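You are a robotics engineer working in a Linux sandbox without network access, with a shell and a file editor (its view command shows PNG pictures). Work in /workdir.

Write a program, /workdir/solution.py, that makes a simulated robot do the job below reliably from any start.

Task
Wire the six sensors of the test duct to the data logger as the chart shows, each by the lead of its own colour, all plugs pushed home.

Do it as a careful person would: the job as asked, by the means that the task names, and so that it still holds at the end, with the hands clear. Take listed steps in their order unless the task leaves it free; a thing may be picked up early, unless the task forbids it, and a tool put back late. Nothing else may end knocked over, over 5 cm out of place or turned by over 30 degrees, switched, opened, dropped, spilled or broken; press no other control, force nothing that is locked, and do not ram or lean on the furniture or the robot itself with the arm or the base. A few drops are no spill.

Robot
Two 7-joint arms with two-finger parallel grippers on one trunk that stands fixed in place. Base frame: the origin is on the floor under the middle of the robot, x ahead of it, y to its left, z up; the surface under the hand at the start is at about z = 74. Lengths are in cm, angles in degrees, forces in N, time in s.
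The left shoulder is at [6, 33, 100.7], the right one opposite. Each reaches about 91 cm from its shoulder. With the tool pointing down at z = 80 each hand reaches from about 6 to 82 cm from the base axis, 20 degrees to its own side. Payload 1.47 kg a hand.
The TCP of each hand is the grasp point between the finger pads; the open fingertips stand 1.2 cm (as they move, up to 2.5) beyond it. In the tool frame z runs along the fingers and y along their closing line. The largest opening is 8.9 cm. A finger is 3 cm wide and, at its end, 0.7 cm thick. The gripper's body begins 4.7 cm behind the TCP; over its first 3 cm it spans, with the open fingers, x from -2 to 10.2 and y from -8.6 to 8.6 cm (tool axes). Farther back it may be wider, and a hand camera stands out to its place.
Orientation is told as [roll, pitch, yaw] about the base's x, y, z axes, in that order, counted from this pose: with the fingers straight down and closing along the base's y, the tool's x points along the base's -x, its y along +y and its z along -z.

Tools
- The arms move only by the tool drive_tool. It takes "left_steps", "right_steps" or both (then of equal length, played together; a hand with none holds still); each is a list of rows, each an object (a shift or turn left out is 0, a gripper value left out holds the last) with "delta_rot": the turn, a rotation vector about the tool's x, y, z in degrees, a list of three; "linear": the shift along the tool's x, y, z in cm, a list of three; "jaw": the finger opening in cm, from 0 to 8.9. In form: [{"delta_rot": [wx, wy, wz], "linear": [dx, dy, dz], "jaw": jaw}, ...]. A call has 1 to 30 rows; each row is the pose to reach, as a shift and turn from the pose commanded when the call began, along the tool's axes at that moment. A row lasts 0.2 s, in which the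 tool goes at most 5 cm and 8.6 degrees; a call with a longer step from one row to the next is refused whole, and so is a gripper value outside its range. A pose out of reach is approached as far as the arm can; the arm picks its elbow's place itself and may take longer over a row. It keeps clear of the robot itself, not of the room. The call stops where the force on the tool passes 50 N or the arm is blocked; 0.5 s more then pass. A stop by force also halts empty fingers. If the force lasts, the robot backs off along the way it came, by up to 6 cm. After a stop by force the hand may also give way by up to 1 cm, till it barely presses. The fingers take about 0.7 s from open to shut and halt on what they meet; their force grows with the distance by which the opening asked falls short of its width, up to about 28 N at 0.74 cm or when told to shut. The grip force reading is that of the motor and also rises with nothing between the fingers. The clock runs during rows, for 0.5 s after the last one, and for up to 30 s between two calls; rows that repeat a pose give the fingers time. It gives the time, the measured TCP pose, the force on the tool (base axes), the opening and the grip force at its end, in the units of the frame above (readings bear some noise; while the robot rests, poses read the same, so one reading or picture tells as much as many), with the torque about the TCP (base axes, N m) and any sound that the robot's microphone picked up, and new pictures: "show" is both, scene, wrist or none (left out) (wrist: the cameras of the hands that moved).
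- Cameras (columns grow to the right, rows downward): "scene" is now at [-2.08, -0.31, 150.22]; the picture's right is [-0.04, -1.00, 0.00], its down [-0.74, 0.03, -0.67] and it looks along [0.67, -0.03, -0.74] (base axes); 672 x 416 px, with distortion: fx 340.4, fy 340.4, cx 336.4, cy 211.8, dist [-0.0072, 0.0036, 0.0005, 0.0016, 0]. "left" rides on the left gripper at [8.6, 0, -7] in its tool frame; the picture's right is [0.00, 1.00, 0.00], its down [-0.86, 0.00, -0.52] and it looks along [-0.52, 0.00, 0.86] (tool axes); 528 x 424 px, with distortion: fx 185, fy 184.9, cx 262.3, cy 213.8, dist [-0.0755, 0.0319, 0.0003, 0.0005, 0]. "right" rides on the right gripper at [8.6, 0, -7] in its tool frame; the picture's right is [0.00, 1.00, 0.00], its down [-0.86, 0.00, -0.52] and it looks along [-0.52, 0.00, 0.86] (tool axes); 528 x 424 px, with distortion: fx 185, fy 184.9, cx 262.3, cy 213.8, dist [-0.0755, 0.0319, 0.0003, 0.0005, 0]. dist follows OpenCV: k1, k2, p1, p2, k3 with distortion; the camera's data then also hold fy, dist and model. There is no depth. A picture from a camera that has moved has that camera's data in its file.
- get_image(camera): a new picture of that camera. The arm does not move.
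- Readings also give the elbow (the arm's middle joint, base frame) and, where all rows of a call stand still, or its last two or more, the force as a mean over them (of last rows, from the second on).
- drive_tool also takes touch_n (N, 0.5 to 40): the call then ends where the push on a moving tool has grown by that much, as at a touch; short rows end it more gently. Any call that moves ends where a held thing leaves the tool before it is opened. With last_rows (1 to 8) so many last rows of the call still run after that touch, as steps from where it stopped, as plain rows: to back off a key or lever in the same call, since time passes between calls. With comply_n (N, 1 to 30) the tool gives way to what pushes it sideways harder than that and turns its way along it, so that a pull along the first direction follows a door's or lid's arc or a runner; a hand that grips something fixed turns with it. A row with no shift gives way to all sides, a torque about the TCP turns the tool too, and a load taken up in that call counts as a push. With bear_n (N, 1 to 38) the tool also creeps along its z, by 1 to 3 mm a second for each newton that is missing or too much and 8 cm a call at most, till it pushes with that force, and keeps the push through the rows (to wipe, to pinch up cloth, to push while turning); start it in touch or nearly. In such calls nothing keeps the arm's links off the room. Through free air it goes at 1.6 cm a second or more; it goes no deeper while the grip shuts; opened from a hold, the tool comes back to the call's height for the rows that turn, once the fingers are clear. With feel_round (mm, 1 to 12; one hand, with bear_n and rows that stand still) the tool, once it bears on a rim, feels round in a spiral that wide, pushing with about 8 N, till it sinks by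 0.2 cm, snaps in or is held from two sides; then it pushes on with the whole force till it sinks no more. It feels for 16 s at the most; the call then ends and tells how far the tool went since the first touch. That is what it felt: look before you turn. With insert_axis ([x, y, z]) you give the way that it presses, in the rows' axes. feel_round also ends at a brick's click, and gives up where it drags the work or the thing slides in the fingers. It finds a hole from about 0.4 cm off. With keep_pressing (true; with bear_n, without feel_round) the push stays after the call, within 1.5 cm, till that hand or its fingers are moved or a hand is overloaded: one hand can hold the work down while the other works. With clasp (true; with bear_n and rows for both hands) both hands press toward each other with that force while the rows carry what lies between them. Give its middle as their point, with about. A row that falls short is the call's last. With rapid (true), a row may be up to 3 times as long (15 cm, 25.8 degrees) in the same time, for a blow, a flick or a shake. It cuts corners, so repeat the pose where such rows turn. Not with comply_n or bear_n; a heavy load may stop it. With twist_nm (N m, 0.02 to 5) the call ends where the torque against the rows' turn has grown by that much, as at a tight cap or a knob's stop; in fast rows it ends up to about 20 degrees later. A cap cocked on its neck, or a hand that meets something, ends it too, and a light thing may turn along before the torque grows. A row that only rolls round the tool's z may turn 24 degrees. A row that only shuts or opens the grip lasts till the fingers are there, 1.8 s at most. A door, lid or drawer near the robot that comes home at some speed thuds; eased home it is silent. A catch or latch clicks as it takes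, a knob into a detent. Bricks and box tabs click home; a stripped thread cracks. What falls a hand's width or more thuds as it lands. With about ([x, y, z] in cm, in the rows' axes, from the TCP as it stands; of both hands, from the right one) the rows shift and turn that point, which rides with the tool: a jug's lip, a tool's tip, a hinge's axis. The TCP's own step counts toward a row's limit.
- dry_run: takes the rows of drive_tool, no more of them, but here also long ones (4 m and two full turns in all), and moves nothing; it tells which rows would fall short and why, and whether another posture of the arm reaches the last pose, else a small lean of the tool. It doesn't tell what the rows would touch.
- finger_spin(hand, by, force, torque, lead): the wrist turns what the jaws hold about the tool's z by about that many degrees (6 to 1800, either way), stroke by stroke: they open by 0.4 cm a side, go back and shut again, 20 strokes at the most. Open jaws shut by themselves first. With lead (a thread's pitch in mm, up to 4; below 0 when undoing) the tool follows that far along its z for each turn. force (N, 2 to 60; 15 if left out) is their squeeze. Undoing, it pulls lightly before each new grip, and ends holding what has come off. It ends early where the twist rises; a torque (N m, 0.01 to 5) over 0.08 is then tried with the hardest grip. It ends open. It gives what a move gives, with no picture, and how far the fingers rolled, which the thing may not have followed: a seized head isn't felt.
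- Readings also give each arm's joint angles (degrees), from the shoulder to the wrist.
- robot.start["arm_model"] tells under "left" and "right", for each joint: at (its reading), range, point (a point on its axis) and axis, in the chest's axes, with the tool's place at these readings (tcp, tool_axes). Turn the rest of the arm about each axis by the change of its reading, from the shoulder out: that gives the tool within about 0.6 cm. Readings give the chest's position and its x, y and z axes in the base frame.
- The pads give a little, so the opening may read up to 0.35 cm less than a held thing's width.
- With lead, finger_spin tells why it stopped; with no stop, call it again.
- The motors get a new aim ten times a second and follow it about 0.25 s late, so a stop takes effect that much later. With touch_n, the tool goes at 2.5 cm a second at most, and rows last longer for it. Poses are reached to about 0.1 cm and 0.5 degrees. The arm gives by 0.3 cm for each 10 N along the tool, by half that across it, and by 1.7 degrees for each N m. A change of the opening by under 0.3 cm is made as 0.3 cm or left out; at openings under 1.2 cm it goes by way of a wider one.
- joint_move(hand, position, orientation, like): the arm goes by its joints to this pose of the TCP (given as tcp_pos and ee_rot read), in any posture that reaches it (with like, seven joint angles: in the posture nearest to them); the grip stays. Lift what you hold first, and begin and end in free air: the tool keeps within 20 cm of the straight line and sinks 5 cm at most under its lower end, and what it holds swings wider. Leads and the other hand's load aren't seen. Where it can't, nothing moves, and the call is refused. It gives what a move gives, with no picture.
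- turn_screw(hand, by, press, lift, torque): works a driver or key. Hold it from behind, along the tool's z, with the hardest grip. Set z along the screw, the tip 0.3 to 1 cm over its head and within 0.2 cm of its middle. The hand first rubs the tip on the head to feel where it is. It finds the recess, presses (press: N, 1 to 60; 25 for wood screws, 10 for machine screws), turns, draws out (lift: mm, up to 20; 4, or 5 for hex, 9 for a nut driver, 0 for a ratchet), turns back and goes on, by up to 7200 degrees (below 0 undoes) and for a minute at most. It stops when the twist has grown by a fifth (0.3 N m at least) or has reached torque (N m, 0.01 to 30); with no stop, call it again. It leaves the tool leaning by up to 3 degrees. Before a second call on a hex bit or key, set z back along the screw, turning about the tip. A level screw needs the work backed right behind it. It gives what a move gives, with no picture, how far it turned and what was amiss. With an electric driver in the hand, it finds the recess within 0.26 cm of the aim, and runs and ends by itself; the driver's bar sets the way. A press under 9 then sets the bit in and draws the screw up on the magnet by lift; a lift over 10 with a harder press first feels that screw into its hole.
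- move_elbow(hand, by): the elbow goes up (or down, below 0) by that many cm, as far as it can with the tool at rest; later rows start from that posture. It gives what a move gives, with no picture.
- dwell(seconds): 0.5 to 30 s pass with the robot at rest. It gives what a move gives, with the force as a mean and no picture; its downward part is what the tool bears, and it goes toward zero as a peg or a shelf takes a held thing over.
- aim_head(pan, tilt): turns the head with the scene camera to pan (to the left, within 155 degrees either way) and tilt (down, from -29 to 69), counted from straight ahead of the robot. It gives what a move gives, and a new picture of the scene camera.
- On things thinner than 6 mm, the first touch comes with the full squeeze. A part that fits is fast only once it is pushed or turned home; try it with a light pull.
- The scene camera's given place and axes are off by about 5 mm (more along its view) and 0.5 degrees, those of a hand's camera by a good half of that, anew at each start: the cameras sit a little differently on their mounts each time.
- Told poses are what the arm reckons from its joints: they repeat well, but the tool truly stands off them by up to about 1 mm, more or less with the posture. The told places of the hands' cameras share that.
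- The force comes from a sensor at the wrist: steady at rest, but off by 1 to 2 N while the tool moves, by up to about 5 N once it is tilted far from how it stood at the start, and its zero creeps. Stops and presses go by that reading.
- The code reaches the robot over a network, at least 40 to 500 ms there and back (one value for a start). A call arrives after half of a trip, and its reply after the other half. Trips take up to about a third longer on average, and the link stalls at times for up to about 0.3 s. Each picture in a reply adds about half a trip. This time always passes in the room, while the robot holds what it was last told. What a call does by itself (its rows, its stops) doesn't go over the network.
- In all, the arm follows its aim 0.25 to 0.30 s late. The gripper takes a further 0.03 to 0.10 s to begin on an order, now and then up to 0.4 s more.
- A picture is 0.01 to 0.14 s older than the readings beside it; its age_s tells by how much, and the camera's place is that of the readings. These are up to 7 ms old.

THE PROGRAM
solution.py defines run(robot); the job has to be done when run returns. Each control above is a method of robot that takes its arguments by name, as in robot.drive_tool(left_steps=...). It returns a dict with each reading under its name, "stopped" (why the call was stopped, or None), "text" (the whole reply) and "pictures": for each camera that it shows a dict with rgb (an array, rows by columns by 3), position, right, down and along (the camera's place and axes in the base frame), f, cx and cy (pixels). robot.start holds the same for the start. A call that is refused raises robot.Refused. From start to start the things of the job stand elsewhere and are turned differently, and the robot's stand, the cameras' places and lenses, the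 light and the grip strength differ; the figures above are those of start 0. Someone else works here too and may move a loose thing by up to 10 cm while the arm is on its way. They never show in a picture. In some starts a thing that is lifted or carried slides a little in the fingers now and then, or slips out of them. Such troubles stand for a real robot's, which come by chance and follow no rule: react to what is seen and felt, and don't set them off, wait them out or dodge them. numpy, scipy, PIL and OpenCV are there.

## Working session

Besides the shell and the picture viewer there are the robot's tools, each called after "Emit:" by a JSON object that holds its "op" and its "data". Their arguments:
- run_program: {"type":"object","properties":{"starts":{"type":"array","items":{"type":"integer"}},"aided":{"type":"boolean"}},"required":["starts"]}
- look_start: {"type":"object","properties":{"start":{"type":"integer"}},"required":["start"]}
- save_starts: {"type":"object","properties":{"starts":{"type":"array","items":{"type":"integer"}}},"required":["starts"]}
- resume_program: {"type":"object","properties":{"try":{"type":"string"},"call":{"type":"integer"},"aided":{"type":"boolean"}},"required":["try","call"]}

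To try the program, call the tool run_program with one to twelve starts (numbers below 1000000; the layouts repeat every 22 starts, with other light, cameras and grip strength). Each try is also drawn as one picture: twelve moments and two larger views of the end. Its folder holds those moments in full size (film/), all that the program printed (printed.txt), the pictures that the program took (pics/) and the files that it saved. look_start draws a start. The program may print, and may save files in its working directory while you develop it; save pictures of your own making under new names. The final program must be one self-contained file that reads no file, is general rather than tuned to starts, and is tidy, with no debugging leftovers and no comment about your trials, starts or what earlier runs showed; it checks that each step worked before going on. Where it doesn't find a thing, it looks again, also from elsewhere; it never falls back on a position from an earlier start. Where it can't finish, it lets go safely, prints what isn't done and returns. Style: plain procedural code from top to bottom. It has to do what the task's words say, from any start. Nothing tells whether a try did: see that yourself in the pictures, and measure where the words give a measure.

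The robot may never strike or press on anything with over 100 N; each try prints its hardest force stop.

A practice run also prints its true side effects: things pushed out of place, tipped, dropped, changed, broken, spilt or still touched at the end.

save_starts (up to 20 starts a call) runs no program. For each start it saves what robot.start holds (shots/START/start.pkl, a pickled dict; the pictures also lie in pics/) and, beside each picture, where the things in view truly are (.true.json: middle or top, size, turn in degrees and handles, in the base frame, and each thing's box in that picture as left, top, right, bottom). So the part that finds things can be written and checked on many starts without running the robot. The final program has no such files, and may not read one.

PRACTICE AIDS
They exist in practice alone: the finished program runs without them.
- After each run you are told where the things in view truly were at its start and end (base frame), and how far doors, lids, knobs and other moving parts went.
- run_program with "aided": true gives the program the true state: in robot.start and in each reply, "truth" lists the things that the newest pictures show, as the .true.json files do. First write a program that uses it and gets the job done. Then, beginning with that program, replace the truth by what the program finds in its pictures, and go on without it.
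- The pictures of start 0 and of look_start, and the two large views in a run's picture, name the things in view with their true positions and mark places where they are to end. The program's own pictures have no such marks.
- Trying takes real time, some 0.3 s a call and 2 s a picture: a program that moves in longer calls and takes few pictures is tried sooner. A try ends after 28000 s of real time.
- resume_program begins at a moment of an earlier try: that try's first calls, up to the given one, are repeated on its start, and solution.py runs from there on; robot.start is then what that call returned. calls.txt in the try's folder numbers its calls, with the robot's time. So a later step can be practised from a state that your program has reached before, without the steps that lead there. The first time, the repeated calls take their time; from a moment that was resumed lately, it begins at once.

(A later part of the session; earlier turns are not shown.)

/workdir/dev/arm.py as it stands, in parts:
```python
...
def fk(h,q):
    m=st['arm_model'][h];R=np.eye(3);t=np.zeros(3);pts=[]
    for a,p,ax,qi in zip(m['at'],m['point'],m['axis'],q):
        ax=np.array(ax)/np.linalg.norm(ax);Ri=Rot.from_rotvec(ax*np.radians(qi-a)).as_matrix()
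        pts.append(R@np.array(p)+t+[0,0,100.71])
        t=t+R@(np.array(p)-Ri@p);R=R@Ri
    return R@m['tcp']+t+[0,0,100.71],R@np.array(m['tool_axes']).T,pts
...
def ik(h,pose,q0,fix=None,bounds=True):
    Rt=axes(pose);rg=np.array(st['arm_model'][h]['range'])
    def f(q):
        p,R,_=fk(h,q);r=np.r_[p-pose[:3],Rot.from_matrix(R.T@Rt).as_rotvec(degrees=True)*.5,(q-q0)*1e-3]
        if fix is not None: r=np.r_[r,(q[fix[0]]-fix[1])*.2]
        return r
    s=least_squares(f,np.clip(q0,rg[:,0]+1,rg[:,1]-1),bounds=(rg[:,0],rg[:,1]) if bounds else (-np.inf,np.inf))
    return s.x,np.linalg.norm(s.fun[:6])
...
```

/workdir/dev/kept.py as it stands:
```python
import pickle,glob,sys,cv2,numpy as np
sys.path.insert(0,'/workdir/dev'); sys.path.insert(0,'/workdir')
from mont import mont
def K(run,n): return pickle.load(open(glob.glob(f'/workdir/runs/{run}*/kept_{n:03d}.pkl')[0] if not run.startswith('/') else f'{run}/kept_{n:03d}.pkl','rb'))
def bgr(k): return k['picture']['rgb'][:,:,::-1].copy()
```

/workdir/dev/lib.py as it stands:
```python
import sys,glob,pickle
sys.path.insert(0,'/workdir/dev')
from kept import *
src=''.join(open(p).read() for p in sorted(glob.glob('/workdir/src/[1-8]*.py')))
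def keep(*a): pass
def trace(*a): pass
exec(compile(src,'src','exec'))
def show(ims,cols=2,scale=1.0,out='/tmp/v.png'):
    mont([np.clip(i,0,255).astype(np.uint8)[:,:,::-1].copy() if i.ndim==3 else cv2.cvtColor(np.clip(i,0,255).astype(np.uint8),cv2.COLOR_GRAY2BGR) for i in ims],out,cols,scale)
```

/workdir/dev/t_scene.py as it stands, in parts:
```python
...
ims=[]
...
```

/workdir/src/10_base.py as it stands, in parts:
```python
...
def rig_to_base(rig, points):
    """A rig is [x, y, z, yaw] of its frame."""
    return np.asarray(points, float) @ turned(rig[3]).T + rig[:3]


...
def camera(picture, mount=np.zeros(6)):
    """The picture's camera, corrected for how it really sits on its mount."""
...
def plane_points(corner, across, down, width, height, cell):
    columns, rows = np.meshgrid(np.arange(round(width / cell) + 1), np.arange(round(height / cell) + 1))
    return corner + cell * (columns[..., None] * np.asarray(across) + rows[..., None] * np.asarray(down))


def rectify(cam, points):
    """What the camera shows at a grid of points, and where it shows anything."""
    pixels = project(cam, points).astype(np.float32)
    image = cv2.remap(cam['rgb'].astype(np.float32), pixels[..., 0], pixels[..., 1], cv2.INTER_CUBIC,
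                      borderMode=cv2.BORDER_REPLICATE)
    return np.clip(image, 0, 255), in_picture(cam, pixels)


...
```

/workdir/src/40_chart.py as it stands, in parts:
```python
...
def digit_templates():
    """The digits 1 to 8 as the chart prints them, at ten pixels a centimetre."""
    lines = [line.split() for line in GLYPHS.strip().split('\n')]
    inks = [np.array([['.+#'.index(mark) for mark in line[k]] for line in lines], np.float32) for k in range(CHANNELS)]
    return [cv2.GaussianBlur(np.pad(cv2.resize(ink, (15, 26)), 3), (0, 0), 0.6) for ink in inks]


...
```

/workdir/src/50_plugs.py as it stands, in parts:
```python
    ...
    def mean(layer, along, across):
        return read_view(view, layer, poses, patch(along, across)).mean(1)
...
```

Emit:
{"op": "run_program", "data": {"starts": [0,4], "aided": true}}

```text
start 0: the program ran to its end; ended at 568 s after 338 calls; force stops 0; side effects: none; picture: runs/008_start0/film.png
truly, at the start (base frame, cm): red lead middle [46.0, 1.2, 74.4]; red plug middle [49.2, 36.8, 74.7], turned -4.0 degrees; red plug middle [43.5, -34.4, 74.7], turned 180.0 degrees; yellow lead middle [64.9, -3.9, 74.3]; yellow plug middle [66.5, 32.6, 74.7], turned 178.0 degrees; yellow plug middle [63.3, -40.5, 74.7], turned -3.0 degrees; green lead middle [44.6, -13.7, 74.3]; green plug middle [41.7, 22.9, 74.7], turned 0.0 degrees; green plug middle [47.7, -50.5, 74.7], turned -178.0 degrees; blue lead middle [47.9, -0.8, 74.4]; blue plug middle [41.9, 34.1, 74.7], turned -174.0 degrees; blue plug middle [54.9, -35.4, 74.7], turned 18.0 degrees; white lead middle [50.2, -9.2, 74.3]; white plug middle [51.4, 27.2, 74.7], turned -3.0 degrees; white plug middle [49.0, -45.5, 74.7], turned -4.0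 degrees; orange lead middle [57.2, -5.2, 74.3]
truly, at the end (base frame, cm): red lead middle [53.1, 4.5, 76.0]; red plug middle [69.4, 20.9, 79.0], turned -88.0 degrees; red plug middle [69.4, -9.0, 79.0], turned -92.0 degrees; yellow lead middle [54.7, 5.3, 75.8]; yellow plug middle [69.5, 29.3, 79.0], turned -89.0 degrees; yellow plug middle [69.5, -15.0, 79.0], turned -127.0 degrees; green lead middle [48.2, -15.3, 75.5]; green plug middle [69.4, 8.3, 79.0], turned 90.0 degrees; green plug middle [47.4, -50.2, 74.7], turned 14.0 degrees; blue lead middle [54.1, -4.2, 76.1]; blue plug middle [69.3, 16.7, 79.0], turned 88.0 degrees; blue plug middle [69.4, -27.0, 79.0], turned 92.0 degrees; white lead middle [49.3, -15.2, 75.1]; white plug middle [69.4, -0.1, 79.0], turned -88.0 degrees; white plug middle [49.0, -47.7, 74.7], turned 174.0 degrees; orange lead middle [53.6, -15.4, 75.7]
r 49.11 -50.44 90.97 -74 0 -5 err -0.02 -0.04 0.00 0.3 F [0.1, 0.3, 0.0] w 2.39 j [-102, 9, 84, 126, -17, 52, -115] 
  [pic 75 right]
  locate green [([47.17, -49.48, -75.5], 1.53)]
    545.1 r 46.97 -48.71 82.07 -76 0 -5 err 0.06 0.03 -0.03 0.2 F [0.1, 0.5, -0.1] w 2.39 j [-86, 16, 66, 136, -31, 38, -100] 
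  [pic 76 right]
  locate green [([47.23, -49.6, -75.5], 1.6)]
  grasp [ 47.15 -49.29  76.59 -75.5    0.    -5.  ] beside 0.037
    546.2 r 47.10 -49.13 78.48 -76 0 -5 err 0.04 0.01 -0.01 0.2 F [0.4, 0.2, -0.2] w 2.39 j [-78, 22, 56, 135, -41, 35, -94] 
    547.5 r 47.15 -49.32 76.29 -76 0 -5 err -0.04 0.08 1.66 0.4 F [-0.5, 0.2, 1.0] w 2.39 j [-77, 23, 55, 135, -42, 35, -94] stopped in row 4 (right hand): the force on the tool changed by as much as was asked; the 
  touched 1.36 crowded True
    550.0 r 34.00 -52.00 106.00 -60 0 0 err 0.25 -0.04 0.10 0.5 F [0.2, 0.3, -0.5] w 2.39 j [-73, -32, 29, 126, 15, 82, -170] 
  [pic 77 scene]
NEXT 550.0 {'colour': 'green', 'socket': 10, 'done': False} [ 44.2 -22.  -98.5] 0.7 2
    551.2 r 34.25 -52.04 106.10 -60 0 0 err -0.02 -0.03 -0.04 0.2 F [0.0, 0.4, -0.2] w 2.39 j [-73, -32, 30, 126, 15, 82, -170] 
    554.4 r 44.19 -21.98 90.97 -98 0 -5 err 0.00 -0.05 0.04 0.3 F [0.1, 0.7, -0.3] w 2.39 j [-70, -51, 76, 132, 46, 73, -101] 
  [pic 78 right]
  locate green []
    557.7 r 34.00 -52.00 106.00 -60 0 0 err 0.16 0.10 -0.09 0.3 F [0.0, 0.4, -0.4] w 2.39 j [-72, -32, 29, 127, 15, 82, -169] 
  [pic 79 scene]
NEXT 557.7 {'colour': 'green', 'socket': 10, 'done': False} [ 50.2  -3.6 -91.5] 0.71 2
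    559.8 r 34.16 -51.90 105.91 -60 -0 0 err -0.13 -0.11 0.01 0.0 F [0.2, 0.4, -0.1] w 2.39 j [-72, -32, 29, 127, 15, 82, -170] 
    563.1 r 50.23 -3.60 90.97 -92 0 -5 err 0.09 0.04 -0.02 0.1 F [0.3, 0.3, -0.1] w 2.39 j [-83, -55, 95, 101, 51, 80, -87] 
  [pic 80 right]
  locate green []
    567.2 r 34.00 -52.00 106.00 -60 0 0 err 0.00 -0.01 -0.12 0.2 F [0.2, 0.4, -0.4] w 2.39 j [-71, -32, 28, 127, 15, 82, -169] 
  [pic 81 scene]
NEXT 567.2 {'colour': 'green', 'socket': 10, 'done': False} [ 78.6 -59.4 159. ] 0.72 2
.
.
.
.
.
.
.
.
.
.
.
.
.
.
.
.
.
.
.
.
.
.
.
.
.
.
.
.
.
.
.
.
.
.
.
.
.
.
.
.
.
.
.
.
.
.
.
.
.
.
.
.
.
.
.
.
.
.
.
.
.
.
.
.
.
.
.
.
.
.
.
.
.
.
.
.
.
.
.
.
.
.
.
.
.
.
.
.
.
.
.
.
.
.
.
.
.
.
.
.
.
.
.
.
.
.
.
.
.
.
.
.
.
.
.
.
.
.
.
.
.
.
.
.
.
.
.
.
.
.
.
.
.
.
.
.
.
.
.
.
.
.
.
.
.
.
.
.
.
.
.
.
.
.
.
.
.
.
.
.
.
.
.
.
.
.
.
.
.
.
.
.
.
.
.
.
.
.
.
.
.
.
.
.
.
.
.
.
.
.
.
.
.
.
.
.
.
.
.
.
DONE 10 setbacks 10

start 4: the program ran to its end; ended at 595 s after 321 calls; force stops 0; side effects: none; picture: runs/008_start4/film.png
truly, at the start (base frame, cm): red lead middle [50.4, 0.1, 74.3]; red plug middle [50.0, 35.9, 74.7], turned -175.0 degrees; red plug middle [50.4, -35.7, 74.7], turned 0.0 degrees; yellow lead middle [57.1, 9.0, 74.4]; yellow plug middle [52.8, 45.3, 74.7], turned -173.0 degrees; yellow plug middle [67.6, -25.0, 74.7], turned 38.0 degrees; green lead middle [47.1, -8.7, 74.5]; green plug middle [41.1, 27.6, 74.7], turned 7.0 degrees; green plug middle [50.5, -45.3, 74.7], turned -173.0 degrees; blue lead middle [53.5, -4.9, 74.3]; blue plug middle [48.9, 30.4, 74.7], turned 14.0 degrees; blue plug middle [54.2, -40.6, 74.7], turned -179.0 degrees; white lead middle [46.4, 5.0, 74.3]; white plug middle [46.2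, 41.1, 74.7], turned 0.0 degrees; white plug middle [45.4, -30.9, 74.7], turned -174.0 degrees; orange lead middle [62.0, -0.4, 74.3]
truly, at the end (base frame, cm): red lead middle [52.5, 8.8, 75.8]; red plug middle [69.5, 25.9, 79.0], turned 88.0 degrees; red plug middle [69.4, -4.0, 79.0], turned 94.0 degrees; yellow lead middle [53.9, 11.1, 75.7]; yellow plug middle [69.3, 34.3, 79.0], turned -87.0 degrees; yellow plug middle [69.3, -10.0, 79.0], turned -95.0 degrees; green lead middle [51.2, -2.4, 76.0]; green plug middle [69.5, 13.3, 79.0], turned -92.0 degrees; green plug middle [69.5, -16.0, 79.0], turned -91.0 degrees; blue lead middle [54.2, -1.0, 75.9]; blue plug middle [69.5, 21.7, 79.0], turned -88.0 degrees; blue plug middle [69.4, -22.0, 79.0], turned -94.0 degrees; white lead middle [52.9, -7.9, 75.9]; white plug middle [69.4, 4.9, 79.0], turned -93.0 degrees; white plug middle [69.5, -28.0, 79.0], turned -94.0 degrees; orange lead middle [53.7, -12.2, 75.6]
27 68 0 -5 err -0.03 -0.08 0.35 0.3 F [0.2, 0.0, 0.5] w 2.4 j [-17, 3, 25, 154, -16, 23, -90] stopped in row 8 (left hand): the force on the tool changed by as much as was asked; the c
  touched 0.05 crowded False
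    572.0 l 40.77 28.53 76.67 68 0 -5 err -0.04 0.04 -0.03 0.2 F [0.2, -0.1, -0.2] w 2.4 j [-17, 3, 25, 154, -16, 22, -90] 
    573.5 l 40.77 28.53 76.67 68 0 -5 err -0.03 0.04 0.01 0.2 F [-0.3, 0.4, 0.7] w 1.4 j [-17, 3, 25, 154, -16, 22, -89] 
  width 1.4 [-0.3  0.4  0.7]
    577.9 l 66.10 13.35 81.03 -0 0 -5 err -0.06 -0.03 0.07 0.4 F [0.3, 0.1, -0.6] w 1.4 j [-2, 41, 27, 90, -25, 49, -146] 
    579.0 l 66.10 13.35 81.03 -0 0 -5 err 0.03 -0.01 0.08 0.3 F [0.2, 0.2, -0.4] w 1.4 j [-3, 41, 27, 90, -25, 49, -146] 
  [pic 70 left]
    582.2 l 68.50 13.35 81.03 -0 0 -5 err -0.70 0.02 -0.08 0.2 F [0.4, -0.1, -0.3] w 1.4 j [-2, 44, 26, 85, -25, 51, -148] stopped in row 11 (left hand): the force on the tool changed by as much as was asked; the 
  face 0.6 [ 0.4 -0.1 -0.3] True
    583.5 l 68.35 13.35 81.03 -0 0 -5 err -0.30 -0.02 -0.04 0.7 F [-6.0, 1.0, 1.2] w 1.4 j [-1, 45, 26, 83, -25, 53, -148] 
  probe [0.02 0.  ] 0.23 [-6.   1.   1.2]
    585.3 l 69.05 13.35 81.03 -0 0 -5 err -0.59 -0.01 -0.03 1.0 F [-12.8, 2.3, 3.1] w 1.4 j [-1, 46, 26, 81, -25, 54, -148] 
  push [-1.93  8.41  7.06] [-12.8   2.3   3.1] False
    586.6 l 69.30 13.35 81.03 -0 0 -5 err -0.59 -0.02 -0.02 1.0 F [-13.6, 2.4, 3.8] w 1.4 j [-1, 47, 26, 80, -25, 55, -148]  heard: snap
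  push [-1.68  8.4   7.07] [-13.6   2.4   3.8] True
  seated left 5 [1.47 0.02 0.01] travel 0.87
    587.8 l 68.71 13.33 81.01 -0 0 -5 err -0.02 0.01 -0.02 0.4 F [0.6, -0.3, -2.7] w 1.4 j [-1, 46, 26, 82, -26, 53, -148] 
    589.1 l 68.71 13.33 81.01 -0 0 -5 err 0.00 0.03 0.05 0.4 F [0.3, 0.1, -0.2] w 2.4 j [-1, 46, 26, 82, -25, 53, -148] 
    590.6 l 67.84 13.33 90.94 -0 0 -5 err -0.00 0.01 0.15 0.3 F [0.2, 0.0, -0.2] w 2.4 j [-2, 38, 29, 79, -22, 64, -150] 
    594.8 l 34.00 52.00 106.00 60 0 0 err 0.17 0.00 -0.13 0.1 F [0.0, 0.0, -0.4] w 2.4 j [-39, -27, 4, 128, 2, 80, -156] 
  [pic 71 scene]
.
.
.
.
.
.
.
.
.
.
.
.
.
.
.
.
.
.
.
.
.
.
.
.
.
.
.
.
.
.
.
.
.
.
.
.
.
.
.
.
.
.
.
.
.
.
.
.
.
.
.
.
.
.
.
.
.
.
.
.
.
.
.
.
.
.
.
.
.
.
.
.
.
.
.
.
.
.
.
.
.
.
.
.
.
.
.
.
.
.
.
.
.
.
.
.
.
.
.
.
.
.
.
.
.
.
.
.
.
.
.
.
.
.
.
.
.
.
.
.
.
.
.
.
.
.
.
.
.
.
.
.
.
.
.
.
.
.
.
.
.
.
.
.
.
.
.
.
.
.
.
.
.
.
.
.
.
.
.
.
.
.
.
.
.
.
.
.
.
.
.
.
.
.
.
.
.
.
.
.
.
.
.
.
.
.
.
.
.
.
.
.
.
.
.
.
.
.
.
.
DONE 12 setbacks 3
```

```bash
cd /workdir; cat > dev/log.sh <<'E'
#!/bin/bash
f=runs/$1/log.txt; [ -f $f ] || f=runs/$1/printed.txt
grep -v '^    \|^\.$\|push \[.*False$' $f | sed 's/np.int64//g; s/np.float64//g; s/  */ /g; s/.colour.: //; s/.socket.: //; s/, .done.: False//' | tr '\n' ' ' | sed 's/NEXT/\nNEXT/g; s/ \[pic \([0-9]*\) [a-z]*\]/#\1/g' | cut -c1-${2:-700}; echo
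E
chmod +x dev/log.sh; dev/log.sh 008_start0
```

```text
#0 rough [70.95 -0.5 74. 0.5 ] 0.93 #1 #2 #3 #4 #5 #6 #7 #8 calibrated [70.46 -0.11 73.99 0.04] [-0.04 -0. 0.8 0.02 0.09 0.14] [9, 5, 7, 5] 0.3 calibrated [70.47 -0.12 73.97 -0.04] [ 0.15 -0.19 -0.14 -0.24 0.15 0.06] [8, 3, 6, 4] 0.36 #9 chart ['red', 'yellow', 'green', 'blue', 'white', 'orange'] [3 1 6 4 8 7] [0.96 0.98 0.95 0.95 0.97 0.94] [0.13 0.23 0.02 0.09 0.07 0.14] #10 
NEXT 24.8 {'yellow', 9} [ 65.5 -40.7 -87. ] 1.23 12 #11  locate yellow [([63.29, -39.7, -93.5], 1.57)] #12  locate yellow [([63.37, -39.84, -92.0], 1.83)]  grasp [ 63.38 -39.52 76.59 -92. 0. -5. ] beside 0.0  touched 0.07 crowded False  width 1.48 [0. 0.3 0.3] #13  face 0.39 [ 0.9 1. -0.5] True  probe [0. 0.] 0.24 [-5.2 1.8 -1. ]  push [ -2. -14.89 7. ] [-13.2 -0.1 1.9] True  seated right 9 [1.25 0.03 0.01] travel 0.85 #14 
NEXT 55.9 {'orange', (6)} [60.7 30.7 86.5] 1.28 11 #15  locate orange [([59.21, 31.4, 86.5], 1.76)] #16  locate orange [([59.21, 31.58, 87.0], 1.87)]  grasp [59.19 31.27 76.61 87. 0. -5. ] beside 0.0  touched 0.04 crowded False  width 1.4 [0.2 0.4 0. ] #17  face 0.49 [ 0.5 -0.5 -0.8] True  probe [0. 0.] 0.19 [-7.5 2.1 1.5]  push [-1.82 4.16 6.97] [-15.7 5.1 3.7] True  seated left 6 [ 1.32 -0.03 -0.02] travel 0.83 #18 
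NEXT 89.0 {'yellow', (0)} [ 67.3 31.3 101.5] 1.21 10 #19  locate yellow [([65.65, 31.98, 104.5], 1.8)]  rake -4.8 32.1 -0.4 #20  locate yellow [([64.75, 32.52, 111.5], 1.74)] #21  locate yellow [([64.73, 32.72, 110.0], 1.75)]  grasp [ 64.48 32.27 76.9 110. -10. -5. ] beside 0.0  touched -0.02 crowded False  width 1.44 [-0.5 0.1 -0.1] #22  face 0.38 [-0.3 -0.1 0.1] True  probe [-0.02 0. ] 0.29 [-5.4 0.3 1.1]  push [-1.89 29.36 7.36] [-13. 0.9 3.4] True  seated left 0 [ 1.31 -0.02 0.03] travel 0.93 #23 
NEXT 130.4 {'orange', 13} [ 57.3 -43.6 -93.5] 1.26 9 #24  locate orange [([55.29, -42.6, -98.0], 1.58)] #25  locate orange [([55.27, -42.64, -96.5], 1.67)]  grasp [ 55.3 -42.33 76.59 -96.5 0. -5. ] beside 0.0  touched 0.06 crowded False  width 1.4 [0.2 0.6 0.3] #26  face 0.33 [ 0.3 0.8 -0.1] True  probe [0.02 0. ] 0.27 [-7.7 0.8 2.5]  push [ -2.02 -38.87 7. ] [-14.7 1.2 5.4] True  seated right 13 [1.22 0.03 0.06] travel 0.89 #27 
NEXT 160.3 {'blue', 11} [ 56.6 -35.8 -70.5] 1.4 8 #28  locate blue [([54.73, -34.98, -73.5], 1.53)] #29  locate blue [([54.79, -35.08, -72.0], 1.7)]  grasp [ 54.69 -34.78 76.59 -72. 0. -5. ] beside 0.0  touched 0.05 crowded False  width 1.4 [0.3 0.3 0.1] #30  face 0.37 [ 0.8 0.4 -0.4] True  probe [0.02 0. ] 0.18 [-6.8 -0.1 1.4]  push [ -2.11 -26.87 7.04] [-11.6 -0.7 2.5] True  seated right 11 [1.09 0.04 0.01] travel 0.73 #31 
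NEXT 188.7 {'white', (7)} [52.6 25.8 82. ] 1.69 7 #32  locate white [([51.03, 26.44, 83.5], 1.79)] #33  locate white [([51.07, 26.62, 83.5], 1.94)]  grasp [51.03 26.31 76.61 83.5 0. -5. ] beside 0.001  touched 0.04 crowded False  width 1.4 [-0.3 -0.2 0.1] #34  face 0.38 [ 0.5 -0.6 -0.3] True  probe [-0.02 0. ] 0.22 [-7.7 2.9 1.6]  push [-2.06 -0.04 6.97] [-15.8 5.8 3.9] True  seated left 7 [ 1.22 -0.04 0.02] travel 0.84 #35 
NEXT 220.6 {'red', (2)} [50.6 35.3 83.5] 1.35 6 #36  locate red [([49.15, 36.04, 85.0], 1.82)] #37  locate red [([49.19, 36.24, 85.0], 1.85)]  grasp [49.16 35.93 76.61 85. 0. -5. ] beside 0.0  touched 0.03 crowded False  width 1.4 [-0.2 0.3 0.4] #38  face 0.47 [ 0. -0.3 -0.2] True  probe [-0.03 0. ] 0.23 [-7.5 1.3 1.5]  push [-1.95 21.01 7.02] [-15.7 2.7 3.7] True  seated left 2 [1.32 0.01 0.03] travel 0.85 #39 
NEXT 252.2 {'white', 12} [ 50.2 -46.8 -88. ] 1.64 5 #40  locate white [([48.27, -45.86, -90.0], 1.59)] #41  locate white [([48.31, -45.92, -90.0], 1.66)]  grasp [ 48.31 -45.6 76.59 -90. 0. -5. ] beside 0.107  touched 0.07 crowded True  width 1.55 [ 0.3 0.2 -0.2] #42  face -1.18 [-3.3 0.9 -1.3] True #43 
NEXT 285.5 {'green', 10} [ 49.6 -50.8 -88.5] 1.37 5 #44  locate green [([47.63, -49.76, -90.0], 1.57)] #45  locate green [([47.63, -49.86, -90.0], 1.64)]  grasp [ 47.63 -49.54 76.59 -90. 0. -5. ] beside 0.01  touched 0.06 crowded False  width 1.4 [0.1 0.3 0.2] #46  face 0.39 [ 2.5 0.2 -1.1] True  probe [0.04 0. ] 0.1 [-8.2 -1.2 1.4]  probe [0.04 0.36] 0.1 [-6.1 -0.3 -3. ]  probe [ 0.04 -0.36] -0.14 [-16. -2.4 6. ]  probe [0.4 0. ] -0.14 [-14.6 -2.5 3.7]  probe [-0.32 0. ] 0.11 [-7.7 2. 1.2]  probe [0.04 0.72] -0.14 [-15.4 -2. 4.5]  probe [ 0.04 -0.72] -0.14 [-14.7 -2.3 4.2]  probe [0.4 0.36] -0.16 [-13.7 -0.9 3. ]  probe [-0.32 0.36] -0.14 [-14.8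 -1.5 3.7]  probe [ 0.4 -0.36] -0.14 [-15.1 -2
NEXT 361.8 {'red', 8} [ 44.9 -34.1 -70.5] 1.45 5 #48  locate red [([43.17, -33.28, -72.0], 1.55)] #49  locate red [([43.19, -33.42, -72.0], 1.73)]  grasp [ 43.09 -33.12 76.59 -72. 0. -5. ] beside 0.188  touched 0.39 crowded True  width 1.4 [-0.1 0.2 -0.5] #50  face 0.26 [-0.2 0.1 -0.3] True  probe [0.04 0. ] 0.36 [-4.6 -0.2 -0.1]  push [-2.01 -8.86 7.31] [-9.3 -1.5 1.2] True  seated right 8 [1.16 0.04 0. ] travel 0.9 #51 
NEXT 389.3 {'blue', (3)} [43.9 30.3 91.5] 1.42 4 #52  locate blue [([42.45, 31.16, 92.0], 1.83)] #53  locate blue [([42.45, 31.24, 93.5], 1.88)]  grasp [42.46 30.93 76.61 93.5 0. -5. ] beside 0.0  touched 0.05 crowded False  width 1.4 [-0.2 -0.3 0.5] #54  face 0.43 [ 0.3 -0.2 -0.3] True  probe [-0. 0.] 0.2 [-6.2 0.7 2.7]  push [-1.95 16.76 7.01] [-12.2 1.9 5.5] True  seated left 3 [ 1.17 -0.03 0.05] travel 0.75 #55 
NEXT 418.5 {'green', (5)} [43.5 21.7 83.5] 1.42 3 #56  locate green [([42.05, 22.48, 85.0], 1.87)] #57  locate green [([42.05, 22.66, 86.5], 1.88)]  grasp [42.03 22.35 76.61 86.5 0. -5. ] beside 0.0  touched 0.06 crowded False  width 1.4 [-0.3 -0.2 0.3] #58  face 0.79 [ 1.4 -0.9 -1.4] True #59 
NEXT 450.7 {'white', 12} [ 51.1 -47.2 -101.5] 1.47 3 #60  locate white [([49.17, -46.36, -103.0], 1.58)] #61  locate white [([49.15, -46.42, -103.0], 1.65)]  grasp [ 49.22 -46.11 76.59 -103. 0. -5. ] beside 0.078  touched 0.25 crowded True  width 1.4 [-0.1 0.2 0.3] #62 #63 
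NEXT 477.1 {'green', 10} [ 49.3 -50.9 -75.5] 1.33 3 #64  locate green [([47.37, -49.88, -77.0], 1.52)] #65  locate green [([47.39, -49.96, -77.0], 1.61)]  grasp [ 47.31 -49.65 76.59 -77. 0. -5. ] beside 0.032  touched 1.44 crowded True #66 
NEXT 487.0 {'green', (5)} [43.6 21.7 83.5] 1.45 3 #67  locate green [([42.07, 22.52, 85.0], 1.87)] #68  locate green [([42.15, 22.76, 85.0], 1.86)]  grasp [42.12 22.45 76.61 85. 0. -5. ] beside 0.0  touched 0.07 crowded False  width 1.4 [0. 0.4 1.5] #69  face 0.53 [ 0.1 -0.3 -0.1] True  probe [-0.02 0. ] 0.32 [-5.7 1.1 2.4]  push [-1.88 8.34 7.14] [-11.4 2.4 4. ] True  seated left 5 [ 1.33 -0.04 0.06] travel 0.8 #70 
NEXT 515.7 {'white', 12} [ 51.1 -47.5 -95. ] 1.41 2 #71  locate white [([49.13, -46.54, -98.0], 1.57)] #72  locate white [([49.11, -46.66, -98.0], 1.69)]  grasp [ 49.15 -46.35 76.59 -98. 0. -5. ] beside 0.0  touched 0.06 crowded False  width 1.4 [0.4 0.2 0.1] #73 #74 
NEXT 540.5 {'green', 10} [ 49.1 -50.4 -73.5] 1.3 2 #75  locate green [([47.17, -49.48, -75.5], 1.53)] #76  locate green [([47.23, -49.6, -75.5], 1.6)]  grasp [ 47.15 -49.29 76.59 -75.5 0. -5. ] beside 0.037  touched 1.36 crowded True #77 
NEXT 550.0 {'green', 10} [ 44.2 -22. -98.5] 0.7 2 #78  locate green [] #79 
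NEXT 557.7 {'green', 10} [ 50.2 -3.6 -91.5] 0.71 2 #80  locate green [] #81 
NEXT 567.2 {'green', 10} [ 78.6 -59.4 159. ] 0.72 2 DONE 10 setbacks 10 
```

View /workdir/runs/008_start0/film.png

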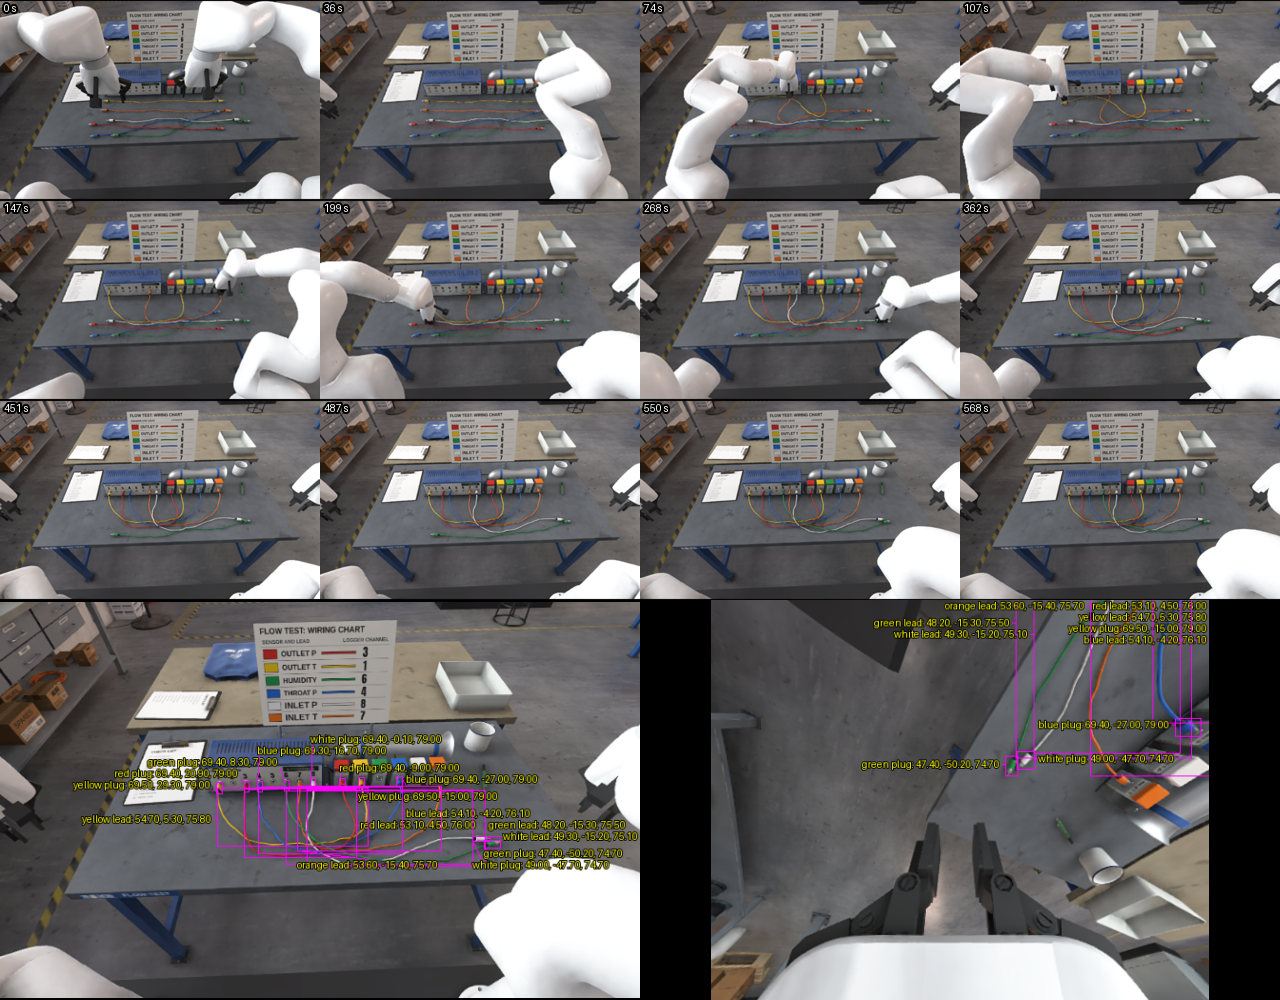

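```bash
cd /workdir; grep -B7 -A1 "pic 42 \|pic 62 \|pic 73 " runs/008_start0/printed.txt | grep -v "touched\|grasp"| cut -c1-260; dev/log.sh 008_start4 | cut -c1-420 | sed 's/locate [a-z]* \[([^)]*, \([0-9.]*\))\]/L\1/g'; cat > /tmp/a.py <<'E'
import sys; sys.path.insert(0,'/workdir/dev')
from lib import *
show([K('008_start0',n)['picture']['rgb'][:330,100:430] for n in (13,41,42,46,61,62,65,73)],4,1.1)
E
python3 /tmp/a.py
```

```text
    261.8 r 48.31 -45.63 76.29 -90 0 -5 err -0.01 0.10 0.37 0.4 F [-0.5, -0.1, 1.0] w 2.39 j [-63, 23, 46, 134, -40, 35, -75] stopped in row 8 (right hand): the force on the tool changed by as much as was asked; the 
    262.5 r 48.31 -45.57 77.01 -90 0 -5 err -0.01 -0.11 0.00 0.1 F [0.2, 0.2, 0.0] w 2.39 j [-64, 23, 47, 134, -39, 35, -76] 
    268.3 r 48.31 -45.57 77.01 -90 0 -5 err -0.02 -0.12 0.01 0.1 F [0.3, 0.2, -0.2] w 1.55 j [-64, 23, 47, 134, -39, 35, -76] 
  width 1.55 [ 0.3  0.2 -0.2]
    272.9 r 66.22 -32.98 81.35 -0 0 -5 err -0.19 -0.04 -0.10 0.5 F [-6.1, 0.8, -0.3] w 1.55 j [-44, 49, 56, 97, -48, 56, -151] 
    273.7 r 66.22 -32.98 81.35 -0 0 -5 err -0.09 -0.03 -0.11 0.3 F [-8.1, 0.2, -1.7] w 1.55 j [-44, 49, 56, 97, -49, 56, -151] 
  [pic 42 right]
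    275.0 r 68.62 -32.98 81.35 -0 0 -5 err -2.45 0.06 -0.33 0.9 F [-3.3, 0.9, -1.3] w 1.55 j [-44, 49, 56, 97, -49, 56, -152] stopped in row 3 (right hand): the force on the tool changed by as much as was asked; the 
--
    456.9 r 49.25 -45.95 78.48 -103 0 -5 err 0.11 0.03 0.05 0.1 F [0.2, 0.3, -0.1] w 2.39 j [-143, -24, 129, 132, 23, 36, -108] 
    459.4 r 49.21 -46.14 76.29 -103 0 -5 err 0.08 0.02 0.55 0.5 F [-0.3, 0.7, 1.6] w 2.39 j [-145, -26, 132, 131, 27, 34, -110] stopped in row 9 (right hand): the force on the tool changed by as much as was asked; the 
    460.1 r 49.22 -46.08 77.01 -103 0 -5 err -0.09 0.04 -0.03 0.3 F [0.0, 0.3, 0.5] w 2.39 j [-145, -26, 131, 132, 26, 33, -110] 
    461.3 r 49.22 -46.08 77.01 -103 0 -5 err -0.10 0.03 -0.02 0.2 F [-0.1, 0.2, 0.3] w 1.4 j [-145, -26, 131, 132, 26, 33, -110] 
  width 1.4 [-0.1  0.2  0.3]
    465.3 r 66.10 -32.98 81.33 -0 0 -5 err -2.94 -0.62 4.16 6.0 F [0.0, 0.2, -0.6] w 1.4 j [-176, -23, 175, 108, 2, 44, -176]  right hand out of reach, approached as far as the arm can: row 17 (row 17: joint 1, 3, 7 at its end (1 is at the shoulder); short by 
  [pic 62 right]
    470.1 r 49.26 -45.94 78.58 -103 0 -5 err 0.09 0.06 0.15 0.4 F [0.0, 0.2, -0.3] w 1.4 j [-146, -22, 132, 132, 19, 35, -104] 
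--
    522.2 r 49.17 -46.18 78.48 -98 0 -5 err 0.05 -0.05 -0.05 0.3 F [0.3, 0.7, 0.0] w 2.39 j [-140, -26, 126, 132, 28, 36, -116] 
    524.5 r 49.15 -46.37 76.29 -98 0 -5 err -0.06 -0.03 0.36 0.5 F [0.4, 0.4, 0.4] w 2.39 j [-142, -28, 129, 132, 31, 33, -118] stopped in row 8 (right hand): the force on the tool changed by as much as was asked; the 
    525.3 r 49.15 -46.34 76.70 -98 0 -5 err 0.06 0.02 -0.06 0.2 F [0.0, 0.3, 0.2] w 2.39 j [-143, -28, 129, 132, 31, 34, -119] 
    526.5 r 49.15 -46.34 76.70 -98 0 -5 err 0.07 0.02 -0.05 0.2 F [0.4, 0.2, 0.1] w 1.4 j [-143, -28, 129, 132, 31, 34, -119] 
  width 1.4 [0.4 0.2 0.1]
    530.5 r 66.10 -32.98 80.98 -0 0 -5 err -2.81 -0.57 4.54 6.4 F [0.2, 0.5, -0.3] w 1.4 j [-175, -23, 174, 107, 2, 45, -175]  right hand out of reach, approached as far as the arm can: row 17 (row 17: joint 1, 3, 7 at its end (1 is at the shoulder); short by 
  [pic 73 right]
    534.3 r 49.17 -46.17 78.58 -98 0 -5 err -0.05 -0.10 -0.01 0.4 F [0.2, 0.1, -0.6] w 1.4 j [-147, -21, 133, 133, 19, 33, -110] 
#0 rough [70.55 6.3 74. 0. ] 0.86 #1 #2 #3 #4 #5 #6 #7 #8 calibrated [70.38 4.92 73.94 -0.12] [-0.04 0.3 0.1 -0.02 0.23 0.21] [9, 5, 7, 4] 0.63 calibrated [70.5 4.76 74.02 -0.2 ] [-0.03 -0.03 -0.07 -0.18 -0.05 0.04] [8, 3, 6, 4] 0.55 #9 chart ['red', 'yellow', 'green', 'blue', 'white', 'orange'] [3 1 6 4 8 7] [0.95 0.98 0.94 0.96 0.96 0.95] [0.12 0.23 0.04 0.12 0.06 0.17] #10 
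NEXT 27.1 {'yellow', 9} [ 68.4 -23.2 -50.5] 1.2 12 #11  L1.78  rake -3.4 -29.2 0.4 #12  L1.81 #13  L1.86  grasp [ 65. -25.31 76.93 -59. 10. -5. ] beside 0.0  touched -0.04 crowded False  width 1.44 [0.2 0.1 0. ] #14  face 0.45 [0.4 0.2 0.2] True  probe [0. 0.] 0.3 [-4.7 0. 1.8]  push [ -1.97 -14.
NEXT 72.7 {'orange', (6)} [65.2 38. 83. ] 1.14 11 #16  L1.93 #17  L1.91  grasp [ 63.92 36.07 76.86 86.5 -10. -5. ] beside 0.0  touched -0.07 crowded False  width 1.48 [ 0.1 0. -0.1] #18  face 0.59 [ 0.7 -0.4 -0.7] True  probe [0. 0.] 0.19 [-6.1 1.3 -0.9]  push [-1.82 4.18 7.31] [-16.2 4.7 1.4] True  seated left 6 [ 1.36 -0. -0.01] travel 0.
NEXT 107.2 {'orange', 13} [ 60.9 -36.2 -113. ] 1.14 10 #20  L1.74 #21  L1.8  grasp [ 59.7 -37.28 76.64 -119.5 0. -5. ] beside 0.0  touched 0.01 crowded False  width 1.4 [ 0.6 0.2 -0.1] #22  face 0.65 [ 3. 0.5 -1.5] True  probe [0.04 0. ] 0.08 [-6.4 -0.3 1.1]  probe [0.04 0.36] -0.33 [-16.8 0.3 5.6]  probe [ 0.04 -0.36] -0.28 [-17.7 0.
NEXT 191.2 {'orange', 13} [ 63. -43.8 -95. ] 1.12 10 #24  L1.82 #25  L1.84  grasp [ 61.52 -44.78 76.64 -100. 0. -5. ] beside 0.0  touched -0.02 crowded False  width 1.48 [ 0.4 0.2 -0.2] #26  face 0.29 [ 0.3 0.3 -0.7] True  probe [0.04 0. ] 0.3 [-3.7 -0.7 -2.4]  push [ -2.05 -38.87 6.96] [-8.7 -1.1 -0.1] True  seated right 13 [ 1.12 0.
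NEXT 223.8 {'blue', 11} [ 55. -38.4 -75.5] 1.27 9 #28  L1.8 #29  L1.9  grasp [ 53.8 -39.32 76.64 -78.5 0. -5. ] beside 0.0  touched -0.01 crowded False  width 1.4 [ 0.2 0.1 -0.1] #30  face 0.28 [0.1 0.1 0.1] True  probe [0.03 0. ] 0.27 [-7.3 -0.3 2.5]  push [ -2.01 -26.87 7.02] [-15.2 -1.4 5.7] True  seated right 11 [1.2 0.02 0.05] travel 0
NEXT 256.2 {'yellow', (0)} [53. 46. 95.] 1.21 8 #32  L1.92 #33  L1.88  grasp [52.33 44.14 76.57 98.5 0. -5. ] beside 0.0  touched 0.01 crowded False  width 1.4 [ 0.1 0. -0.2] #34  face 0.49 [ 0.4 0.4 -1. ] True  probe [-0. 0.] 0.29 [-5.4 -1.2 -2. ]  push [-1.87 29.38 7.04] [-11.2 -0.9 -0.3] True  seated left 0 [ 1.29 -0.04 -0.01] travel 0.8
NEXT 287.7 {'red', 8} [ 51.8 -33.9 -83.5] 1.31 7 #36  L1.75 #37  L1.78  grasp [ 50.65 -34.77 76.64 -86.5 0. -5. ] beside 0.284  touched 0.41 crowded True  width 1.4 [0.2 0.2 0.1] #38  face 0.35 [0.7 0.4 0.2] True  probe [0.03 0. ] 0.18 [-6.1 -1. 1.8]  push [-1.98 -8.86 7.36] [-14. -4.5 4.1] True  seated right 8 [1.2 0.04 0.02] travel 0.85 #39
NEXT 321.8 {'green', 10} [ 51.6 -44.5 -81.5] 1.28 6 #40  L1.76 #41  L1.87  grasp [ 50.36 -45.24 76.64 -85. 0. -5. ] beside 0.0  touched -0.03 crowded False  width 1.4 [ 0.3 0.4 -0.4] #42  face 0.4 [ 0.6 -0.1 -0.7] True  probe [0.04 0. ] 0.19 [-6.8 -1.4 0.9]  push [ -2.03 -20.86 7.01] [-10.3 -2.7 1.8] True  seated right 10 [1.17 0.04 0.03]
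NEXT 352.4 {'red', (2)} [51.1 36.3 88.5] 1.19 5 #44  L1.93 #45  L1.84  grasp [50.49 34.5 76.57 90. 0. -5. ] beside 0.0  touched 0.01 crowded False  width 1.4 [ 0.1 0.1 -0.6] #46  face 0.45 [ 1.1 -0.9 -1.2] True  probe [-0.02 0. ] 0.15 [-6.3 -0.1 -1.6]  push [-1.89 20.97 7.04] [-20.2 2.1 2.8] True  seated left 2 [ 1.29 -0.02 -0.05] travel 0.84 #47
NEXT 386.1 {'blue', (3)} [49.4 31.6 77. ] 1.34 4 #48  L1.97 #49  L1.9  grasp [48.78 29.96 76.57 78.5 0. -5. ] beside 0.0  touched 0.08 crowded False  width 1.4 [ 0. 0. -0.3] #50  face 0.54 [ 0.5 0.5 -0.7] True  probe [-0.02 0. ] 0.24 [-6.3 2. 1.1]  push [-1.74 16.83 7.04] [-13.5 3.5 3.3] True  seated left 3 [1.46 0.04 0.02] travel 0.92 #51 
NEXT 419.1 {'white', (7)} [46.8 42.5 90. ] 1.62 3 #52  L1.93 #53  L1.92  grasp [46.2 40.84 76.57 92. 0. -5. ] beside 0.0  touched 0.08 crowded False  width 1.4 [ 0. 0. -0.5] #54  face 0.79 [ 1.8 -0.2 -1.2] True #55 
NEXT 455.6 {'white', 12} [ 45.6 -29.1 -77. ] 1.46 3 #56  L1.83 #57  L1.9  grasp [ 44.43 -29.92 76.64 -79. 0. -5. ] beside 0.0  touched -0.04 crowded False  width 1.4 [ 0.5 0.2 -0.1] #58  face 0.29 [ 0.7 -1.1 -0.3] True  probe [0.04 0. ] 0.13 [-2.4 -2. -1.7]  push [ -2.08 -32.79 6.98] [-13.6 -2.6 3.8] True  seated right 12 [ 1.17 0.03 -0.0
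NEXT 490.9 {'white', (7)} [46.6 35.4 87. ] 1.62 2 #60  L1.92 #61  L1.96  grasp [45.95 33.72 76.57 90. 0. -5. ] beside 0.0  touched 0.09 crowded False  width 1.4 [ 0.1 0.2 -0.3] #62  face 0.66 [ 1.2 -0.6 -1.1] True  probe [0.02 0. ] 0.26 [-6.7 2. 2.1]  push [-1.71 0.02 7.06] [-10.3 3. 2.8] True  seated left 7 [1.47 0.02 0.04] travel 0.81 #63 
NEXT 523.6 {'green', (5)} [41.5 30. 73.5] 1.44 1 #64  L1.92 #65  L1.85  grasp [40.93 28.51 76.57 75. 0. -5. ] beside 0.0  touched 0.06 crowded False  width 1.4 [-0.1 0.1 0.5] #66  face 0.74 [ 2.4 -0.5 -1. ] True #67 
NEXT 560.2 {'green', (5)} [41.3 30. 68.5] 1.44 1 #68  L1.91 #69  L1.85  grasp [40.77 28.54 76.57 68.5 0. -5. ] beside 0.0  touched 0.05 crowded False  width 1.4 [-0.3 0.4 0.7] #70  face 0.6 [ 0.4 -0.1 -0.3] True  probe [0.02 0. ] 0.23 [-6. 1. 1.2]  push [-1.68 8.4 7.07] [-13.6 2.4 3.8] True  seated left 5 [1.47 0.02 0.01] travel 0.87 #71 DONE
```

View /tmp/v.png

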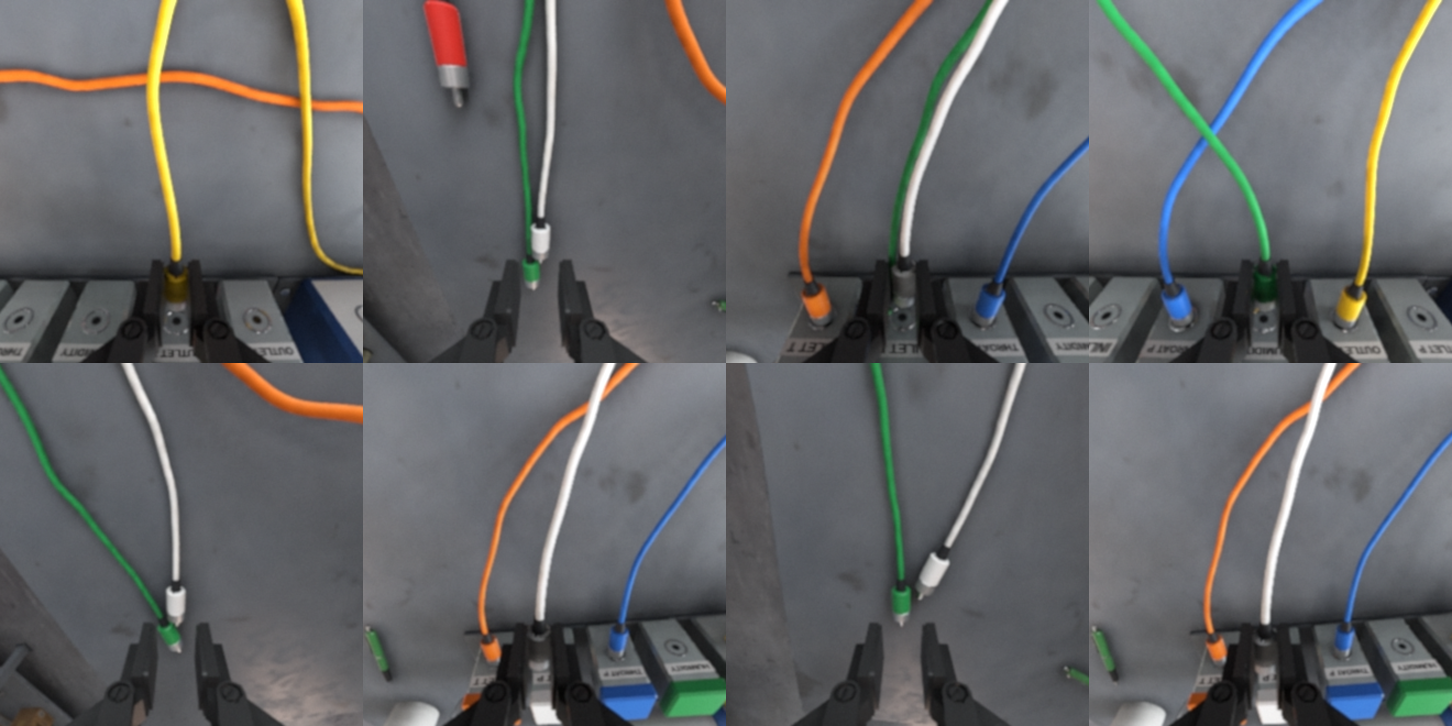

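```bash
cd /workdir; cat > /tmp/b.py <<'E'
import sys; sys.path.insert(0,'/workdir/dev')
from arm import *
np.set_printoptions(suppress=True,precision=0)
for j3 in (30,50,70):
    q,e=ik('left',np.array([48,62,102,90,0,0.]),np.array([-60,30,j3,100,-20,60,-100.]),(2,j3))
    print(j3,q,round(e,2),fk('left',q)[2][3], ik('right',np.array([48,-62,102,-90,0,0.]),q,(2,j3))[0])
E
python3 /tmp/b.py; cat > /tmp/a.py <<'E'
import sys; sys.path.insert(0,'/workdir/dev')
from t_scene import *
T=digit_templates(); ims=[]
for r,n in (('008_start0',9),('008_start4',9)):
    k=K(r,n); rig=k['world']['rig']['right']; cam=camera(k['picture'],k['world']['mount']['right'])
    slope = np.array([np.sin(np.radians(19.6)), 0, np.cos(np.radians(19.6))])
    corner = np.array([19.6, 20, 15.4]) + 26 * slope
    image = rectify(cam, rig_to_base(rig, plane_points(corner, [0, -1, 0], -slope, 46, 32, 0.1)))[0]
    row=[]
    for i in range(6):
        g=-image.mean(-1)[int(45+38.5*i):int(45+38.5*i)+48,350:395]
        m=[cv2.matchTemplate(g,t,cv2.TM_CCOEFF_NORMED) for t in T]; print(np.array([x.max() for x in m]))
        b=np.argmax([x.max() for x in m]); y,x=np.unravel_index(m[b].argmax(),m[b].shape); row.append(-g[y:y+32,x:x+21])
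    ims.append(np.hstack(row+[row[0]*0]*2))
ims.append(np.hstack([200-t*85 for t in T]))
show([np.vstack(ims)],1,5)
E
python3 /tmp/a.py
```

```text
30 [ -63.    7.   30.  101.   -4.   73. -122.] 0.0 [ 12.  39. 129.] [ -63.    7.   30.  101.   -4.   73. -122.]
50 [ -81.    9.   50.  101.   -8.   73. -119.] 0.0 [ 11.  40. 129.] [ -81.    9.   50.  101.   -8.   73. -119.]
70 [ -97.   16.   70.  100.  -15.   75. -114.] 0.0 [ 10.  43. 128.] [ -97.   16.   70.  100.  -15.   75. -114.]
[0.76 0.82 0.96 0.73 0.82 0.71 0.73 0.83]
[0.98 0.74 0.75 0.74 0.6  0.62 0.75 0.68]
[0.67 0.69 0.78 0.82 0.86 0.95 0.57 0.93]
[0.78 0.67 0.78 0.95 0.81 0.78 0.54 0.86]
[0.72 0.76 0.83 0.86 0.88 0.9  0.65 0.97]
[0.76 0.81 0.72 0.57 0.58 0.52 0.94 0.62]
[0.73 0.8  0.95 0.71 0.82 0.71 0.72 0.83]
[0.98 0.74 0.75 0.72 0.59 0.6  0.76 0.66]
[0.61 0.66 0.76 0.76 0.85 0.94 0.52 0.9 ]
[0.77 0.65 0.77 0.96 0.79 0.78 0.51 0.84]
[0.66 0.76 0.82 0.82 0.88 0.9  0.63 0.96]
[0.75 0.79 0.69 0.57 0.55 0.49 0.95 0.59]
```

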